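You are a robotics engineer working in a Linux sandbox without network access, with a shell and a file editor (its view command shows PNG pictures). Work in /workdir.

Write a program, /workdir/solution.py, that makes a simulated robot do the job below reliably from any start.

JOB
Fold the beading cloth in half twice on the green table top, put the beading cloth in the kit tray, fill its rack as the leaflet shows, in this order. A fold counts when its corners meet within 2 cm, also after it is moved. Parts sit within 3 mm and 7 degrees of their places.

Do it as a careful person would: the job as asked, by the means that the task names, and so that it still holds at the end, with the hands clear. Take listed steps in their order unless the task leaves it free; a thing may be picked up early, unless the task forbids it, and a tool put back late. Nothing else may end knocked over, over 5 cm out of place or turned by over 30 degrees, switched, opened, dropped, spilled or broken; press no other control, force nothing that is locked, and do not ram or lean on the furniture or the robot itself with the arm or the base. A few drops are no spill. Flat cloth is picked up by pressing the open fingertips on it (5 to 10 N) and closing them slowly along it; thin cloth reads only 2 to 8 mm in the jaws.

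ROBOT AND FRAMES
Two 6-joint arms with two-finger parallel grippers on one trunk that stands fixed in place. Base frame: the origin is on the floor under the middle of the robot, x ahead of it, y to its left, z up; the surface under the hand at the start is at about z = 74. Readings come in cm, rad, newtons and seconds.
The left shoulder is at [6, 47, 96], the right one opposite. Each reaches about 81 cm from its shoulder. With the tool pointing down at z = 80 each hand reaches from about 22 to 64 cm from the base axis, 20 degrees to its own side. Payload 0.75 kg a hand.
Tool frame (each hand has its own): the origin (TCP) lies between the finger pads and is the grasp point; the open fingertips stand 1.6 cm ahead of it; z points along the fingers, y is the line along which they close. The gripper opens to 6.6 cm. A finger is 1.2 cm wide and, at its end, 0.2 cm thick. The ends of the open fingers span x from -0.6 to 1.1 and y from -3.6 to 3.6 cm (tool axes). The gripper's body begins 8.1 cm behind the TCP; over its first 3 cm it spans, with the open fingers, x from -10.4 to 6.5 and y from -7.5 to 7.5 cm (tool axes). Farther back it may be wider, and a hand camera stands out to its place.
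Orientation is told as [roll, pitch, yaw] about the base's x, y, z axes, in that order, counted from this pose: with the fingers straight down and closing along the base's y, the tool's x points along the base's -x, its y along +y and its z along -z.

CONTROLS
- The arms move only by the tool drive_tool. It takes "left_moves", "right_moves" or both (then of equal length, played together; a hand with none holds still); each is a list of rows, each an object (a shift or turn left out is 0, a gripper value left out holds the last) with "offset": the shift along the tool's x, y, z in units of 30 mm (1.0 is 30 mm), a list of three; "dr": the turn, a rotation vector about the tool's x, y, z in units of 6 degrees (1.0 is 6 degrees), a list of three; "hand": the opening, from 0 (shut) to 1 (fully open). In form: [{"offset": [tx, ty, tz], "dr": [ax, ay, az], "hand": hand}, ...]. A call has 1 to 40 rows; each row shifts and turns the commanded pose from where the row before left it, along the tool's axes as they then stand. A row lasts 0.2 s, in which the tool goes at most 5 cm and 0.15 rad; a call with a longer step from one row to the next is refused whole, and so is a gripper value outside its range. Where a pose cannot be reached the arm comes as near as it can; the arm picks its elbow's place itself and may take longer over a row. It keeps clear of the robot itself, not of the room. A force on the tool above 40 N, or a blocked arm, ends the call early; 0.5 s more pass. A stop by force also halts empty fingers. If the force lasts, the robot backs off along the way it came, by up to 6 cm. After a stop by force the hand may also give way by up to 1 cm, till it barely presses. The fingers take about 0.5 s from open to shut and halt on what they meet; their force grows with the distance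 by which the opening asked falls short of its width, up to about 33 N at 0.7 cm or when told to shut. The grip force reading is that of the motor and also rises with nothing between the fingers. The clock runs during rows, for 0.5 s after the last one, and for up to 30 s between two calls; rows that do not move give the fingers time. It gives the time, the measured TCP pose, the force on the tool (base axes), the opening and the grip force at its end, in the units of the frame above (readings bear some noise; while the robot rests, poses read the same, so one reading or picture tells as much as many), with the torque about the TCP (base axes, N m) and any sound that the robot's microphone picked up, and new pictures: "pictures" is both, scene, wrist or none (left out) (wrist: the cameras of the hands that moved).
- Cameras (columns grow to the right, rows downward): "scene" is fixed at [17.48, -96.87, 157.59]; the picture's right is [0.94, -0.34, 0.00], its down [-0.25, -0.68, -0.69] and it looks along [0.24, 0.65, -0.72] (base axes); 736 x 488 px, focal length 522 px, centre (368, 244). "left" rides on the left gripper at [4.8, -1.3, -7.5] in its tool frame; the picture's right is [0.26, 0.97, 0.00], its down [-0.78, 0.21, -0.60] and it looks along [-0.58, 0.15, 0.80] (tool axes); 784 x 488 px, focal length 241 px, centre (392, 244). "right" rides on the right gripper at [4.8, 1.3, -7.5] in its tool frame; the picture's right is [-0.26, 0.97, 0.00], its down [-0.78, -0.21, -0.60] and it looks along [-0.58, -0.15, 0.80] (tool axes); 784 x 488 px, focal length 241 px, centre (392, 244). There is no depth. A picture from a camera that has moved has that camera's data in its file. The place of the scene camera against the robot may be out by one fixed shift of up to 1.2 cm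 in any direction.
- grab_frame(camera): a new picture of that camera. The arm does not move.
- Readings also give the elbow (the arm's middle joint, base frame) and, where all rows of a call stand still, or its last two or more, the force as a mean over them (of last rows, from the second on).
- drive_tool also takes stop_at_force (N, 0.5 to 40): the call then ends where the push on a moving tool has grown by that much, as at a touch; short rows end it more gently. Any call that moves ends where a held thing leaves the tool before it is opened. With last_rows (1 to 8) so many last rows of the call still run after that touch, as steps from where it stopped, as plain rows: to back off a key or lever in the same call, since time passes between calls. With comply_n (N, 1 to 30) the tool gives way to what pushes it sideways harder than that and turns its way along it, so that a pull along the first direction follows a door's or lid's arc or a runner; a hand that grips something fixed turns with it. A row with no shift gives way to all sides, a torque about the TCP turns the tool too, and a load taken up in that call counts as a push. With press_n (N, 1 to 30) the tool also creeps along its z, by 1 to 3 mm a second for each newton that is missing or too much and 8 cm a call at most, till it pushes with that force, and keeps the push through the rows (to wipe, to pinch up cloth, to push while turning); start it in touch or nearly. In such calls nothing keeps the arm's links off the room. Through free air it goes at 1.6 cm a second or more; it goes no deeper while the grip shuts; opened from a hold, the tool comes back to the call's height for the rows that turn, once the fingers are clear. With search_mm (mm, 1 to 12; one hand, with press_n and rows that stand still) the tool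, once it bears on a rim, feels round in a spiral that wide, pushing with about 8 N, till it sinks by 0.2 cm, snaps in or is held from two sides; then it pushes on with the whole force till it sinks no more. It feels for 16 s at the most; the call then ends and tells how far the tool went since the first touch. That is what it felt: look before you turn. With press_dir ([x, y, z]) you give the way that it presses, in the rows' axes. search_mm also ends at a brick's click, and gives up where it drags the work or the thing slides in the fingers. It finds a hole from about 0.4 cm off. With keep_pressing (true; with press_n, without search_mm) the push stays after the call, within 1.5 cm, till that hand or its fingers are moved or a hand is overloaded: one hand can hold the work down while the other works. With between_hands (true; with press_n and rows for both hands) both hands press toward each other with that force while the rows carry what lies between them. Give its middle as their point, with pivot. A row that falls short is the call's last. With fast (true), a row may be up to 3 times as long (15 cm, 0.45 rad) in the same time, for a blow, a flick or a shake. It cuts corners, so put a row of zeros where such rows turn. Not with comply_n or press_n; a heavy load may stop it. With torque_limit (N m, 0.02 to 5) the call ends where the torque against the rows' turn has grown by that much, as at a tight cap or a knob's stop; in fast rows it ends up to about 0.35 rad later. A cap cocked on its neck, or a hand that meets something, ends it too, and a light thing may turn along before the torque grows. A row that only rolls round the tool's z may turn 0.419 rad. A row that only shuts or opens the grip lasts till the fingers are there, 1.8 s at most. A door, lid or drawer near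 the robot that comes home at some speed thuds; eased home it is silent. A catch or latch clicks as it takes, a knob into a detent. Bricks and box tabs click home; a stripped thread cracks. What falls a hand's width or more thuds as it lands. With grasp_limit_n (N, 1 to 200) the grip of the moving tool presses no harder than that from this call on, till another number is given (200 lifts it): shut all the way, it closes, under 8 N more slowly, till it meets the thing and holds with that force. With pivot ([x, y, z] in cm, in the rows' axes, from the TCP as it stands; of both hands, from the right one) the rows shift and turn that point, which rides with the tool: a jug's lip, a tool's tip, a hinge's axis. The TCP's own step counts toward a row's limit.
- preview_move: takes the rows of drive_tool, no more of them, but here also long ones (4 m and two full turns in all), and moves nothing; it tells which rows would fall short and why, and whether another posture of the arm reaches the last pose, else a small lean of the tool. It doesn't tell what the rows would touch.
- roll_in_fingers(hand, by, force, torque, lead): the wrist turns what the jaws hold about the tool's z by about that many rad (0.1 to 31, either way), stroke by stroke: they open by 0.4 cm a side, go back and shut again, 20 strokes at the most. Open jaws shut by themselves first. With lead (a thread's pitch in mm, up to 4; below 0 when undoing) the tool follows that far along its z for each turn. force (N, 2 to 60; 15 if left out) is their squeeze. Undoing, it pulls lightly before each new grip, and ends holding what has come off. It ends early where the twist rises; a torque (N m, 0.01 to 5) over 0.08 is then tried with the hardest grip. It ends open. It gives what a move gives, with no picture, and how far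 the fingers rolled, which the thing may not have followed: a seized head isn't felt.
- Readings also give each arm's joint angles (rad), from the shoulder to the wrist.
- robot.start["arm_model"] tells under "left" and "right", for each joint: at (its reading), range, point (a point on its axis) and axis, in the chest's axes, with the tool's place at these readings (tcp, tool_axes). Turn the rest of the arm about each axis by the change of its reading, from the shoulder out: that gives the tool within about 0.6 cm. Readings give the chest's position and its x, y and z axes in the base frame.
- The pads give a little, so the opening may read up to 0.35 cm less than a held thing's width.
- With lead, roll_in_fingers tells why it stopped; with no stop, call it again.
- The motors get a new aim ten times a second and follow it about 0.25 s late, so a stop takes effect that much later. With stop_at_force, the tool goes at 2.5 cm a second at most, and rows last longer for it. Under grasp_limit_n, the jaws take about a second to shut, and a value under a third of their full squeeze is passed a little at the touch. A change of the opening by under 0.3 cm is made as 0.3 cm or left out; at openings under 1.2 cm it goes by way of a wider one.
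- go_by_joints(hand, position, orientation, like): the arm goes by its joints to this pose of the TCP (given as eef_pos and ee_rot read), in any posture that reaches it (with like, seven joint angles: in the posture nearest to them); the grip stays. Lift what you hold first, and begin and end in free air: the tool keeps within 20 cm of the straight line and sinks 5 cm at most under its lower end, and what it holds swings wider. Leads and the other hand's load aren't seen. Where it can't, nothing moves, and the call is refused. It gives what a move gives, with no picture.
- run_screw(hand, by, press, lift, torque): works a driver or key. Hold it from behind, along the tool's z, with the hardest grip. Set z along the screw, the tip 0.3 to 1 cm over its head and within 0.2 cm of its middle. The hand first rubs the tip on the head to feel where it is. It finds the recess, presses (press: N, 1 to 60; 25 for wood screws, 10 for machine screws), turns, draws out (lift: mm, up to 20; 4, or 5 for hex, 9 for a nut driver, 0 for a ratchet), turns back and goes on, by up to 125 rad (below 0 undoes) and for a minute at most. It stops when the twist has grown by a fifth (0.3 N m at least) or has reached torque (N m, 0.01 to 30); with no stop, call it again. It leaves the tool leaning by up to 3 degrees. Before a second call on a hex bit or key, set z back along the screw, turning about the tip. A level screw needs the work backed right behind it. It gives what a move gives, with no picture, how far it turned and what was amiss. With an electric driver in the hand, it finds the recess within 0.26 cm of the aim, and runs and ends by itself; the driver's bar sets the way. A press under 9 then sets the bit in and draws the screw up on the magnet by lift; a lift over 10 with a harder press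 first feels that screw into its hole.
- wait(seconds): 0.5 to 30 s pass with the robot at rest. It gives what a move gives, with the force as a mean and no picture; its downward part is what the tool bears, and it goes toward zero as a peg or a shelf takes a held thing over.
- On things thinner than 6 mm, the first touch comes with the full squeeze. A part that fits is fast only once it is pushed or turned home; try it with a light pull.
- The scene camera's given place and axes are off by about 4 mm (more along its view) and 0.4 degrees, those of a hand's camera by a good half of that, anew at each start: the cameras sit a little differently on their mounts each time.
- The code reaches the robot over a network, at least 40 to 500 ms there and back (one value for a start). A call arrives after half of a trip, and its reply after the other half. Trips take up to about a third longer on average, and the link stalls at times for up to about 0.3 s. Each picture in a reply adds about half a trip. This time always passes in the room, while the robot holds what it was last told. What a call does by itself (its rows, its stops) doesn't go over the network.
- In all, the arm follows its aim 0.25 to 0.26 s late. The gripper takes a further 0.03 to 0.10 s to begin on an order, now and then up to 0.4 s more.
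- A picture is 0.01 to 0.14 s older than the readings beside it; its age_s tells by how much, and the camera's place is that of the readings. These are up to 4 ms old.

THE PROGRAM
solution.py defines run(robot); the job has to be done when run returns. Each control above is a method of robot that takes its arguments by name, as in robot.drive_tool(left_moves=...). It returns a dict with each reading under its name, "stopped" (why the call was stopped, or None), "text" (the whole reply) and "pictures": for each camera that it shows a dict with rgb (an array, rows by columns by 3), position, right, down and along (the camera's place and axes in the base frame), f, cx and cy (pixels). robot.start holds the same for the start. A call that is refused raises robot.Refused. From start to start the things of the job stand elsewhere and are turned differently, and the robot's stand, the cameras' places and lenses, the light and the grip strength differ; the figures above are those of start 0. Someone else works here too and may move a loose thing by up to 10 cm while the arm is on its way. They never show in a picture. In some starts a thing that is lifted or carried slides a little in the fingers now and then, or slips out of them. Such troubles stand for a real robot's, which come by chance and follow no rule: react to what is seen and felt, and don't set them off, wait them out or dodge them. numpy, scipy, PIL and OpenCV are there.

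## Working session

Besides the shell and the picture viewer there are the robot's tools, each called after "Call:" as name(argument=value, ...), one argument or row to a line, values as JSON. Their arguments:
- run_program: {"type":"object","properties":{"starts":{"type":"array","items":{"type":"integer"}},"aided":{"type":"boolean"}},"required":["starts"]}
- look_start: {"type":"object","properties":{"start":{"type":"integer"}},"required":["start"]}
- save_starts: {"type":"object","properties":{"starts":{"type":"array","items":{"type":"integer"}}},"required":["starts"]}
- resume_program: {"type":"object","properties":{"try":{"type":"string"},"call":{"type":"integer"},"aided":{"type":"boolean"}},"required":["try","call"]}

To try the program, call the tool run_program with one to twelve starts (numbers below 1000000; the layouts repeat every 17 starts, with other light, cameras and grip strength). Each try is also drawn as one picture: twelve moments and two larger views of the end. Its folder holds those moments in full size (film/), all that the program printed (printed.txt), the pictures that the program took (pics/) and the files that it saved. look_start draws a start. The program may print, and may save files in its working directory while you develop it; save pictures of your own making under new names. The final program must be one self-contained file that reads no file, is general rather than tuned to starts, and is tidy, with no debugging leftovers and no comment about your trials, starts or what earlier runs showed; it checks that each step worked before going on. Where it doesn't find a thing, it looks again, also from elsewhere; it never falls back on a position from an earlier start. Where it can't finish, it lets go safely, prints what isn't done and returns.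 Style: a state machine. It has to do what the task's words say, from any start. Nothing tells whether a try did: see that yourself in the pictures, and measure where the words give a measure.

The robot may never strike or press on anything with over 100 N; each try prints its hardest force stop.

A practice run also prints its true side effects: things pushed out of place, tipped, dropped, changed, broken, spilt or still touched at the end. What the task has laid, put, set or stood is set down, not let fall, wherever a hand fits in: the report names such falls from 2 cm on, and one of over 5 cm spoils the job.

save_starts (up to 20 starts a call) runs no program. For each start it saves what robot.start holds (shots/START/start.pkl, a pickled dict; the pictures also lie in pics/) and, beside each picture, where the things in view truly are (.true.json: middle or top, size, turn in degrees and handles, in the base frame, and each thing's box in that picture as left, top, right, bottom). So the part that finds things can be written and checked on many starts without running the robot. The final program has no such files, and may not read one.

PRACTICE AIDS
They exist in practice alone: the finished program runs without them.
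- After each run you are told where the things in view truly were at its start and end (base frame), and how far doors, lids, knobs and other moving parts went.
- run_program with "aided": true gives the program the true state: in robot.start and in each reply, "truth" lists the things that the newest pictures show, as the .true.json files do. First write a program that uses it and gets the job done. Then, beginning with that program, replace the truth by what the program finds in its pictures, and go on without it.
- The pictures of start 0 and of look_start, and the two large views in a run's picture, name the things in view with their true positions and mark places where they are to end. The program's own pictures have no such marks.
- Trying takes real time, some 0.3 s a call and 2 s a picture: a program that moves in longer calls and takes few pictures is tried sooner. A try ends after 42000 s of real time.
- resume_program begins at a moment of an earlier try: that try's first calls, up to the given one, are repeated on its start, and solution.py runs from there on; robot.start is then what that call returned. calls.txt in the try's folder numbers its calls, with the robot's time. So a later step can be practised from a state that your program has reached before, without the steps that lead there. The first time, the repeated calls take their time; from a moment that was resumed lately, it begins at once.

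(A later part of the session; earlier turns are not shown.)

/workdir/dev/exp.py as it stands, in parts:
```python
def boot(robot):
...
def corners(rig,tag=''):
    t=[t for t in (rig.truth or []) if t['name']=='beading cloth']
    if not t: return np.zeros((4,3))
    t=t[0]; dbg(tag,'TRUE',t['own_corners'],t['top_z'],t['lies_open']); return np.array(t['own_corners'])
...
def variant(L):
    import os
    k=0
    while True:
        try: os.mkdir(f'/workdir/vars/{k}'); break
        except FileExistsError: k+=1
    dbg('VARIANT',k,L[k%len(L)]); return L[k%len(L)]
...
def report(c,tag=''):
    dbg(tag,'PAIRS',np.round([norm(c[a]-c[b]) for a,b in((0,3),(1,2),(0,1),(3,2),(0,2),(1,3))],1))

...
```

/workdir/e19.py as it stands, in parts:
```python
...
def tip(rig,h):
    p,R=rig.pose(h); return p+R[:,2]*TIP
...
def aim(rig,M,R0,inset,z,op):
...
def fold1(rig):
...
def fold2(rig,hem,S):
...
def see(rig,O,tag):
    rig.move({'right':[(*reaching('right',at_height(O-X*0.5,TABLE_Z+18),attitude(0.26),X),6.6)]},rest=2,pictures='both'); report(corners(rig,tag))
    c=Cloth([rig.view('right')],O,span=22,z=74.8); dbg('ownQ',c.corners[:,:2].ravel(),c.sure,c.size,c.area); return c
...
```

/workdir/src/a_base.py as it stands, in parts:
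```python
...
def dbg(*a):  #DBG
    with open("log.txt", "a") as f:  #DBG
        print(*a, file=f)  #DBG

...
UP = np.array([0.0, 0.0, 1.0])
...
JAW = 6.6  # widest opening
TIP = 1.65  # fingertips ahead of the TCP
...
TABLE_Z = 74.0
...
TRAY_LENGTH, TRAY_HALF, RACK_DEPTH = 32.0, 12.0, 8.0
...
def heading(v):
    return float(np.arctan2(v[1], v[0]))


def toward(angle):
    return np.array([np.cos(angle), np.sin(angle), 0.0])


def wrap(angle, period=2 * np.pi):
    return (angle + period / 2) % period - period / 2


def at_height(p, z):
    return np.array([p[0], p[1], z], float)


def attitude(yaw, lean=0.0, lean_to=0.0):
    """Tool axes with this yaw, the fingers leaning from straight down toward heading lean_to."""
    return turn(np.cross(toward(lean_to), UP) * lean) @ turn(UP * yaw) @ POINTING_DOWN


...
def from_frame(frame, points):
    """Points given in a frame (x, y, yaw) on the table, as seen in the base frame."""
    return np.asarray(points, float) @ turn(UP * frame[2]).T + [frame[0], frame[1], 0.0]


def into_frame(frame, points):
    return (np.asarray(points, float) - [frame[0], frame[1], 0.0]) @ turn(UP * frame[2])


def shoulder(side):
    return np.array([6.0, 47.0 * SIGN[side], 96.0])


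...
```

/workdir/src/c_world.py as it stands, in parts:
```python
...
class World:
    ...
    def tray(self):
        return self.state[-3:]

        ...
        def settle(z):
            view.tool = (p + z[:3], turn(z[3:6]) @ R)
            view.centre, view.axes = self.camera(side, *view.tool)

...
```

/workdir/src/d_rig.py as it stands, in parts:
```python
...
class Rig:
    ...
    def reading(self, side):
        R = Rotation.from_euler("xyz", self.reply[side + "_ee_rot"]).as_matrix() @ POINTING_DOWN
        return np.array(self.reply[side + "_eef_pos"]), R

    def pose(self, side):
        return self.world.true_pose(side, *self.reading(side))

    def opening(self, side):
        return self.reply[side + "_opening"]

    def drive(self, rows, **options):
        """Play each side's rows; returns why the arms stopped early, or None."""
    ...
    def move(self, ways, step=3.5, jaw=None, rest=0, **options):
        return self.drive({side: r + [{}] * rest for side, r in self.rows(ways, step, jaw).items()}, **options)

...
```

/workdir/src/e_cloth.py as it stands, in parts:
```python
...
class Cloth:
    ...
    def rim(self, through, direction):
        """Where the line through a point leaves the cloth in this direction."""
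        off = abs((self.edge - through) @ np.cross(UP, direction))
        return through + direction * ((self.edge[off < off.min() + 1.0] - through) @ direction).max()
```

```bash
cd /workdir && cat src/c_world.py; cat s2.py build.py vv.py sc.py; cat dev/load.py
```

```text
# -------------------------------------------------------------- calibration

class World:
    """Kalman filter over both arms' errors and the poses of the table and the tray."""

    ARM_SPREAD = np.array([0.045] * 6 + [0.008] * 4 + [0.4] * 3 + [0.25] * 9)
    PLAY = np.array([0.12, 0.12, 0.1, 0.004, 0.004, 0.004])  # what no model of the arm foretells

    def __init__(self):
        n = len(self.ARM_SPREAD)
        self.slots = {"left": slice(0, n), "right": slice(n, 2 * n)}
        self.state = np.zeros(2 * n + 6)
        self.spread = np.diag(np.r_[self.ARM_SPREAD, self.ARM_SPREAD, 4.0, 4.0, 0.06, 1.0, 1.0, 0.04] ** 2)
        self.mount = {side: mounted_camera(side, np.zeros(6)) for side in SIDES}
        self.table_found = self.tray_found = False
        self.filled = set()
        for side in SIDES:  # the TCP is known to be read nearly right
            A = np.zeros((3, len(self.state)))
            A[:, self.slots[side]] = self.error_terms(side, np.array([40.0, 20.0 * SIGN[side], 85.0]), attitude(0))[:3]
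            gain = self.spread @ A.T @ np.linalg.inv(A @ self.spread @ A.T + 0.5 ** 2 * np.eye(3))
            self.spread -= gain @ A @ self.spread

    @property
    def table(self):
        return self.state[-6:-3]

    @property
    def tray(self):
        return self.state[-3:]

    @staticmethod
    def error_terms(side, p, R):
        """How joint offsets, sag and a smooth position error shift and turn the tool."""
        axes, places = arm_joints(side, p, R)
        joints = np.vstack([np.cross(axes, p - places).T, axes.T])
        weight = p - 10 * R[:, 2] - 4 * R[:, 0]
        load = (np.cross(weight - places, -UP) * axes).sum(axis=1) / [1, 45, 30, 5, 5, 1]
        where = (p - [40.0, 20.0 * SIGN[side], 85.0]) / 20
        field = np.kron(np.r_[1.0, where], np.eye(3))
        return np.hstack([joints, (joints * load)[:, 1:5], np.vstack([field, 0 * field])])

    def error(self, side, p, R):
        return self.error_terms(side, p, R) @ self.state[self.slots[side]]

    def true_pose(self, side, p, R):
        e = self.error(side, p, R)
        return p + e[:3], turn(e[3:]) @ R

    def read_pose(self, side, p, R):
        """The reading at which the tool truly has this pose."""
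        q, Q = p, R
        for _ in range(2):
            e = self.error(side, q, Q)
            q, Q = p - e[:3], turn(-e[3:]) @ R
        return q, Q

    def camera(self, side, p, R):
        centre, axes = self.mount[side]
        return p + R @ centre, R @ axes

    def on_table(self, points, margin=0.0):
        return (abs(into_frame(self.table, points)[..., :2]) < TABLE_HALF - margin).all(axis=-1)

    def in_tray(self, points, margin=0.0):
        local = into_frame(self.tray, points)
        return (abs(local[..., 0] - TRAY_LENGTH / 2) < TRAY_LENGTH / 2 + margin) & (abs(local[..., 1]) < TRAY_HALF + margin)

    def set_tray(self, pose):
        self.state[-3:] = pose
        self.spread[-3:, :] = self.spread[:, -3:] = 0.0
        self.spread[-3:, -3:] = np.diag([0.7, 0.7, 0.025]) ** 2
        self.tray_found = True

    def edges(self, view):
        """Known edges as (kind, points, tangents) in their own frames, outside to the left."""
        (x, y), z = TABLE_HALF, TABLE_Z - 0.1
        eye = into_frame(self.table, view.centre)
        out = [("table", *segment((-x, y, z), (x, y, z), 50)), ("table", *segment((x, -y, z), (-x, -y, z), 50)),
               ("seam", *segment((x, y, z), (x, -y, z), 80))]
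        if eye[0] > -x:
            out.append(("table", *segment((-x, -y, z), (-x, y, z), 120)))
        if self.tray_found:
            eye, w = into_frame(self.tray, view.centre), TRAY_HALF
            near = RACK_Z if eye[0] > 0 else TABLE_Z
            out.append(("tray", *segment((0, -w, near), (0, w, near), 30)))
            for s in (1, -1):
                if s * eye[1] < w:
                    for a, b, top in ((0, RACK_DEPTH, RACK_Z), (RACK_DEPTH + 1, TRAY_LENGTH, RIM_Z)):
                        out.append(("tray", *segment(*[(a, s * w, top), (b, s * w, top)][::s], int(b - a))))
            for name, (y, radius) in HOLES.items():
                if name not in self.filled:
                    points, tangents = circle(np.array([RACK_X, y, RACK_Z]), radius)
                    out.append(("hole", points, -tangents))
        return out

    def locate(self, side, view, p, R, learn=True):
        """Fit the true tool pose of a picture to the known edges; view.tool gets it."""
        A = np.zeros((12, len(self.state)))
        A[:6, self.slots[side]] = self.error_terms(side, p, R)
        A[6:, -6:] = np.eye(6)
        mean = A @ self.state
        prior = A @ self.spread @ A.T + np.diag(np.r_[self.PLAY, np.zeros(6)] ** 2)
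        precision = np.linalg.inv(prior)

        def pixels(z, points, on_tray):
            placed = np.where(on_tray[:, None], from_frame(z[9:], points), from_frame(z[6:9], points))
            return project(placed, *self.camera(side, p + z[:3], turn(z[3:6]) @ R), view.lens)

        def settle(z):
            view.tool = (p + z[:3], turn(z[3:6]) @ R)
            view.centre, view.axes = self.camera(side, *view.tool)

        z, spread, information = mean, prior, np.zeros((12, 12))
        settle(z)
        edges = self.edges(view)
        kinds = np.concatenate([[kind] * len(points) for kind, points, _ in edges])
        points, tangents = (np.vstack([edge[k] for edge in edges]) for k in (1, 2))
        on_tray = (kinds == "tray") | (kinds == "hole")
        view.rack_fit = 0
        for least in (4.0, 4.0, 3.0, 2.5, 2.0):
            uv = pixels(z, points, on_tray)
            normal = unit(pixels(z, points + 0.01 * tangents, on_tray) - uv)[:, ::-1] * [1, -1]
            J = np.array([((pixels(z + d, points, on_tray) - uv) * normal).sum(axis=1) for d in np.eye(12) * 1e-5]).T / 1e-5
            reach = least + 3 * np.sqrt(((J @ spread) * J).sum(axis=1))
            placed = np.where(on_tray[:, None], from_frame(z[9:], points), from_frame(z[6:9], points))
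            span = view.lens[0] / norm(placed - view.centre)
            usable = view.sees(placed) & (reach < np.where(kinds == "hole", 1.3 * span, np.where(on_tray, 45, 150)))
            found, hit = self.find_edges(view, kinds, uv, normal, np.minimum(reach, 70), usable)
            if hit.sum() < 12:
                break
            scale = np.maximum(reach[hit] / 4, 0.7)
            for shrink in (2.0, 1.0, 0.5):
                z, information = robust_fit(
                    lambda x: ((pixels(x, points[hit], on_tray[hit]) - found[hit]) * normal[hit]).sum(axis=1),
                    z, mean, precision, np.maximum(scale * shrink, 0.7), rounds=2)
            information *= 0.25  # neighbouring edge points share their errors
            spread = np.linalg.inv(precision + 0.3 * information)
            settle(z)
            close = hit & (abs(((pixels(z, points, on_tray) - found) * normal).sum(axis=1)) < 1.2)
            view.rack_fit = int((close & (kinds == "hole")).sum())
            view.rack_due = int((usable & (kinds == "hole")).sum())
            view.fit = (int(close.sum()), int(hit.sum()), int(usable.sum()), found[close], found[hit & ~close])  #DBG
        view.z, view.info, view.surprise = z, information, z - mean  #DBG
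        if learn:
            gain = self.spread @ A.T @ precision
            self.state = self.state + gain @ (z - mean)
            self.spread = self.spread - gain @ (prior - np.linalg.inv(precision + information)) @ gain.T

    @staticmethod
    def find_edges(view, kinds, uv, normal, reach, usable):
        """Search across each edge for the change of colour that belongs to its kind."""
        found, hit = uv.copy(), np.zeros(len(uv), bool)
        looks = {"table": (view.tint, 0.035), "seam": (view.blue.clip(0, 0.3), 0.045),
                 "tray": (-view.red.clip(0, 0.25), 0.04), "hole": (view.light, 0.15)}
        table, cloth = view.is_table().astype(np.float32), view.is_cloth().astype(np.float32)
        for kind, (image, least) in looks.items():
            i = np.flatnonzero(usable & (kinds == kind))
            if len(i) == 0:
                continue
            offset, strength = scan(image, uv[i], normal[i], reach[i])
            found[i] = uv[i] + normal[i] * offset[:, None]
            inner, outer = found[i] - 4 * normal[i], found[i] + 4 * normal[i]
            good = (strength > least) & view.open_at(inner) & view.open_at(outer)
            good &= (sample(cloth, inner) < 0.5) | (kind == "hole")
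            if kind == "table":
                good &= (sample(table, inner) > 0.5) & (sample(table, outer) < 0.5) & (sample(cloth, outer) < 0.5)
            elif kind == "seam":
                good &= (sample(table, inner) > 0.5) & (sample(view.blue, outer) > 0.12) & (sample(view.red, outer) < 0.04)
            elif kind == "tray":
                good &= sample(view.red, outer) < 0.07
            else:
                good &= sample(view.is_wood().astype(np.float32), outer) + (sample(view.rgb[..., 1], outer) > 240) > 0.5
            hit[i] = good
        return found, hit

    def find_table(self, views):
        """Lay the table's rectangle over the green that the pictures show."""
        cell = 1.0
        grid = level_grid((-30, -130), (150, 130), cell, TABLE_Z)
        votes = np.zeros(grid.shape[:2], np.float32)
        for view in views:
            green, seen = view.from_above(view.is_table(), grid)
            dark, _ = view.from_above((view.rgb.max(axis=2) < 0.35 * view.level) | view.is_cloth(), grid)
            votes += seen * (green - 0.4 * (1 - green) * (1 - dark))
        size = np.round(2 * TABLE_HALF / cell).astype(int)
        score = cv2.boxFilter(votes, -1, (int(size[1]), int(size[0])), normalize=False, borderType=cv2.BORDER_CONSTANT)
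        if score.max() < 400:
            return False
        best = score > score.max() - 10
        self.state[-6:-3] = np.r_[grid[best].mean(axis=0)[:2], 0.0]
        self.table_found = True
        return True

    def search_tray(self, views):
        """The pose at which the tray's outline best covers the wood on the table, or None."""
        cell, best = 0.4, (0.0, None)
        local = level_grid((-3, -TRAY_HALF - 3), (TRAY_LENGTH + 3, TRAY_HALF + 3), cell, RIM_Z)
        inside = (abs(local[..., 0] - TRAY_LENGTH / 2) < TRAY_LENGTH / 2) & (abs(local[..., 1]) < TRAY_HALF)
        template = np.where(inside, 1.0, -1.5).astype(np.float32)
        for y, radius in HOLES.values():
            template[np.hypot(local[..., 0] - RACK_X, local[..., 1] - y) < radius] = -3.0
        for yaw in self.table[2] + np.radians(np.arange(-24, 25, 2)):
            grid = from_frame((*self.table[:2], yaw), level_grid((-40, -68), (40, 68), cell, RIM_Z))
            votes = np.zeros(grid.shape[:2], np.float32)
            for view in views:
                wood = view.is_wood() & (view.rgb[..., 0] > 0.8 * view.level)
                vote, seen = view.from_above(wood.astype(np.float32) - view.is_table(), grid)
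                votes += vote * seen * self.on_table(grid)
            score = cv2.matchTemplate(votes / len(views), template, cv2.TM_CCORR)
            i, j = np.unravel_index(score.argmax(), score.shape)
            if score[i, j] > best[0]:
                origin = grid[i, j] - turn(UP * yaw) @ local[0, 0]
                best = (score[i, j], np.array([origin[0], origin[1], yaw]))
        dbg("tray score", best)  #DBG
        return best[1] if best[0] * cell ** 2 > 150 else None

import sys,glob,re,ast,numpy as np
# compact: per tag (AD_y BC_y | e_x e_y)
for d in sorted(glob.glob(f'/workdir/runs/{sys.argv[1]}_*'),key=lambda s:int(s.split('start')[-1].split('_')[0])):
    out=[d.split('start')[-1]]
    for l in open(d+'/log.txt').read().splitlines():
        if l.startswith('VARIANT'): out.append(l.split(' ',2)[2])
        if l.startswith('CRASH'): out.append(l[-200:])
        if l.startswith('BITE'): out.append('\n     *'+l[5:])
        m=re.match(r'(.*) TRUE (\[\[.*\]\]) (\S+) (\S+)',l)
        if m and re.fullmatch(sys.argv[2],m[1]):
            c=np.array(ast.literal_eval(m[2])); P=[np.linalg.norm(c[a]-c[b]) for a,b in((0,3),(1,2),(0,1),(3,2),(0,2),(1,3))]; e=(c[1]+c[2]-c[0]-c[3])/2
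            out.append(f'{m[1][:5]}({c[0,1]-c[3,1]:.1f} {c[1,1]-c[2,1]:.1f}|{e[0]:.1f} {e[1]:.1f}|{max(P):.1f})')
    print(*out)
#!/usr/bin/env python3
import glob,sys,re
src=''.join(open(f).read() for f in sorted(glob.glob('/workdir/src/*.py')))
if sys.argv[1:]==['final']:
    src=''.join(l for l in src.splitlines(True) if not l.rstrip().endswith('#DBG'))
    src=re.sub(r'\n{4,}','\n\n\n',src).rstrip()+'\n'
elif sys.argv[1:]:
    src+='\n'+open('/workdir/dev/exp.py').read()+'\n'+open(sys.argv[1]).read()
import os; os.system("rm -rf /workdir/vars/*")
compile(src,'solution.py','exec'); open('/workdir/solution.py','w').write(src)
import sys,glob,re,pickle,cv2
# vv.py RUN TAG starts..: write the right-hand view dumped at the call that TAG follows, print its path
for s in sys.argv[3:]:
    L=open(f'runs/{sys.argv[1]}_start{s}/log.txt').read().splitlines()
    for tag in sys.argv[2].split(','):
        for k in [i for i,l in enumerate(L) if l.startswith(tag+' TRUE')][:1]:
            n=int(re.findall(r'(?m)^  \[(\d+)\]','\n'.join(L[:k]))[-1]); d=pickle.load(open(f'runs/{sys.argv[1]}_start{s}/v{n:03d}_right.pkl','rb'))
            cv2.imwrite(f'v/{tag}_{s}.png',d['pic']['rgb'][...,::-1]); print(f'v/{tag}_{s}.png')
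import sys,glob,json,numpy as np,cv2
# sc.py RUN k1,k2.. x,y,z half cols size starts...: crops of scene pictures round a point
run,ks,pt,half,cols,size=sys.argv[1:7]; pt=np.array(pt.split(','),float); half=float(half); cols=int(cols); size=int(size); ims=[]
for s in sys.argv[7:]:
    F=sorted(glob.glob(f'runs/{run}_start{s}/pics/*_scene.png')); c=json.load(open(F[0][:-3]+'json'))
    q=np.array([c['right'],c['down'],c['along']])@(pt-c['position']); u=q[:2]/q[2]*c['f']+[c['cx'],c['cy']]; h=half/q[2]*c['f']; k=size/2/h
    for j in ks.split(','):
        try: f=F[int(j)]
        except IndexError: ims.append(np.zeros((size*3//4,size,3),np.uint8)); continue
        im=cv2.warpAffine(cv2.imread(f),np.array([[k,0,size/2-k*u[0]],[0,k,size*3/8-k*u[1]]]),(size,size*3//4),flags=cv2.INTER_CUBIC)
        cv2.putText(im,f'{s}/{f[-13:-10]}',(2,12),0,0.45,(0,255,255),1); ims.append(im)
ims+=[ims[0]*0]*(-len(ims)%cols)
cv2.imwrite('v/a.png',np.vstack([np.hstack(ims[i:i+cols]) for i in range(0,len(ims),cols)]))
import glob,sys,os
src=''.join(open(f).read() for f in sorted(glob.glob('/workdir/src/*.py')))
exec(compile(src,'all','exec'),globals())
def dbg(*a):
    if VERB: print(*a)
VERB=False
def readpose(r,h): return np.array(r[h+'_eef_pos']),Rotation.from_euler('xyz',r[h+'_ee_rot']).as_matrix()@POINTING_DOWN
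def mkview(W,r,h):
    v=View(r['pictures'][h]); v.centre,v.axes=W.mount[h]
    for sg in(1,-1):
        for hull in FINGER_HULLS: cv2.fillConvexPoly(v.blind,cv2.convexHull(np.round(v.pixel(place_finger(hull,r[h+'_opening'],sg))).astype(np.int32)),1)
    v.blind=cv2.dilate(v.blind,np.ones((5,5),np.uint8))
    v.tool=W.true_pose(h,*readpose(r,h)); v.centre,v.axes=W.camera(h,*v.tool)
    return v
def draw(v):
    im=v.rgb.astype(np.uint8).copy(); im[v.blind>0,2]=120
    if hasattr(v,'fit'):
        for u in v.fit[3]: cv2.circle(im,tuple(np.round(u).astype(int).tolist()),1,(255,0,255),-1)
        for u in v.fit[4]: cv2.circle(im,tuple(np.round(u).astype(int).tolist()),2,(255,0,0),-1)
    return im
def sheet(ims,cols,sc,out='/workdir/v/a.png'):
    ims=[cv2.resize(i,None,fx=sc,fy=sc,interpolation=cv2.INTER_AREA if sc<1 else cv2.INTER_CUBIC) for i in ims]
    ims+=[ims[0]*0]*(-len(ims)%cols)
    cv2.imwrite(out,np.vstack([np.hstack(ims[i:i+cols]) for i in range(0,len(ims),cols)])[...,::-1])
def loadview(f):
    d=pickle.load(open(f,'rb')); v=View(d['pic']); v.centre,v.axes,v.tool=d['centre'],d['axes'],d['tool']
    v.blind=np.unpackbits(d['blind'])[:v.blind.size].reshape(v.blind.shape); v.d=d; v.W=World(); v.W.__dict__.update(d['world']); return v
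```

```bash
cd /workdir
sed -n '1,/^NIPS=/p' e19.py | sed '$d' > e20.py && cat >> e20.py <<'E'
def hold(rig,c,s,stay):
    P=at_height(c.rim(c.centre,-c.left)+c.left*10.5,TABLE_Z); to=heading(P-shoulder('left')); R=attitude(to+np.pi/2,np.radians(32),to); p=P-R[:,2]*TIP; dn=(R.T@-UP).tolist()
    rig.move({'left':[(p+UP*12+Y*4,R),(p+UP*5,R),(p+UP*2.2,R)],'right':[(at_height(P-Y*24,92),attitude(0))]*3},jaw=0,rest=1)
    rig.drive({'left':[{}]*6},press_n=4,press_dir=dn)
    if s>1: n=int(s/1.0)+1; rig.drive({'left':[{'offset':(R.T@Y*s/n/3).tolist()}]*n+[{}]},press_n=4,press_dir=dn)
    if not stay: leave(rig)
def leave(rig):
    p,R=rig.pose('left'); rig.move({'left':[(p+UP*5,R),(p+UP*12+Y*16,R)]},step=2.8)
def scoop(rig,c,lean,w,b,anchor):
    ey=c.left; E=at_height(c.rim(c.centre,-ey),TABLE_Z); th=np.radians(lean); R=attitude(heading(c.ahead),th,heading(ey)); across=R[:,1]; dn=(R.T@-UP).tolist()
    if anchor: hold(rig,c,0,True)
    start=min(-1.0,b-w*np.cos(th)); p=E+ey*start+across*w/2-R[:,2]*TIP
    rig.move({'right':[(p+UP*9,R),(p+UP*4,R)]},jaw=w)
    rig.settle({'right':(p+UP*0.9,R)},within=0.25,tries=2)
    rig.drive({'right':[{}]*5},press_n=4,press_dir=dn); z0=(tip(rig,'right')-rig.pose('right')[1][:,1]*w/2)[2]
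    s=b-w*np.cos(th)-start; n=int(s/0.4)+1
    rig.drive({'right':[{'offset':(R.T@ey*s/n/3).tolist()}]*n+[{}]},press_n=4,press_dir=dn,pictures='both'); corners(rig,'slid')
    ws=np.linspace(w,1.15,int((w-1.15)/0.31)+1); d=R.T@(ey*np.cos(th)-UP*np.sin(th))/2/3
    rows=[{'hand':float(v)/JAW,'offset':(d*(ws[0]-ws[1])).tolist()} for v in ws[1:]]+[{'hand':0,'offset':(d*0.2*(i<3)).tolist(),'dr':[0,0,0.1*(-1)**i]} for i in range(6)]
    rig.drive({'right':rows},press_n=4,press_dir=dn,pictures='both'); corners(rig,'shut'); T=tip(rig,'right')
    if anchor: leave(rig)
    p,R=rig.pose('right'); rig.move({'right':[(p+UP*1.0,R),(p+UP*2.2,R)]},step=1.0,rest=2,pictures='wrist')
    dbg('BITE',lean,w,b,anchor,'o',rig.opening('right'),'z0 %.2f z %.2f b %.1f'%(z0-74,T[2]-74,(T-E)@ey)); corners(rig,'up'); return th
def let(w,E,ty,a,z):
    return [w(E-ty*0.1,z,a,.4,1.6),w(E-ty*0.4,z+.2,a,.4,3.4),w(E-ty*1.4,z+2,a,.4,3.8),w(E-ty*2.5,z+7,a,.4,3.8)]
def w(p,z,a,lean,*o):
    R=attitude(a,lean,a+np.pi/2); return (p+UP*z-R[:,2]*TIP,R,*o)
def trial(rig,c,th):
    T=at_height(tip(rig,'right'),TABLE_Z); a=heading(c.ahead); ey=c.left
    rig.move({'right':[w(T,4,a,th),w(T-ey*1,8,a,th),w(T-ey*3,6,a,th)]},step=2,rest=1,pictures='both'); corners(rig,'high'); rig.aim['right']=rig.reading('right')
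    rig.move({'right':[w(T-ey*6.5,1.5,a,.4)]},step=1.5,rest=1,pictures='both'); corners(rig,'over')
    rig.move({'right':let(w,T-ey*6.5,ey,a,1.4)},step=1.2)
    return see(rig,c.centre-ey*6,'BACK')
def carry(rig,c,th):
    W=rig.world; tx,ty=toward(W.tray[2]),toward(W.tray[2]+np.pi/2); ex=c.ahead; T=at_height(tip(rig,'right'),TABLE_Z)
    E=from_frame(W.tray,[20,-6.2,TABLE_Z]); K=E+ty*17+tx*0.5; a=np.clip(wrap(heading(K-T)+np.pi/2),-0.6,0.6); a0=W.tray[2]
    rig.move({'right':[w(T,4,heading(ex),th),w(T+(K-T)*0.4,7,a*0.6,th),w(K,7,a*0.4,th)]},step=2,rest=1,pictures='both'); report(corners(rig,'carry'))
    rig.move({'right':[w(E+ty*10,6.5,a0,th),w(E+ty*4,5,a0,th)]},step=2,rest=1); rig.aim['right']=rig.reading('right')
    rig.move({'right':[w(E,2.1,a0,.4)]},step=1.5,rest=1,pictures='both'); report(corners(rig,'over'))
    rig.move({'right':let(w,E,ty,a0,2.0)},step=1.2)
    see(rig,from_frame(W.tray,[20,0,74]),'END'); dbg('INTRAY',into_frame(W.tray,corners(rig))[:,:2].ravel())
def place(rig,c):
    s=rig.world.tray[1]+TRAY_HALF+16-c.rim(c.centre,-c.left)[1]
    if s<1: return c
    hold(rig,c,s,False); return see(rig,c.centre+Y*s,'moved')
V=[(42,4.0,2.2,0),(42,4.0,3.4,0),(42,4.0,3.2,1),(32,4.6,3.2,1),(32,4.6,2.4,0),(42,4.0,2.0,1)]
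def main(robot):
    rig=boot(robot); hem=fold1(rig); c=fold2(rig,hem,9.2); k=variant(range(6))
    c=place(rig,c); c=trial(rig,c,scoop(rig,c,*V[k]))
    c=place(rig,c); carry(rig,c,scoop(rig,c,*V[(k+3)%6]))
E
./build.py e20.py
```

```text
(no output)
```

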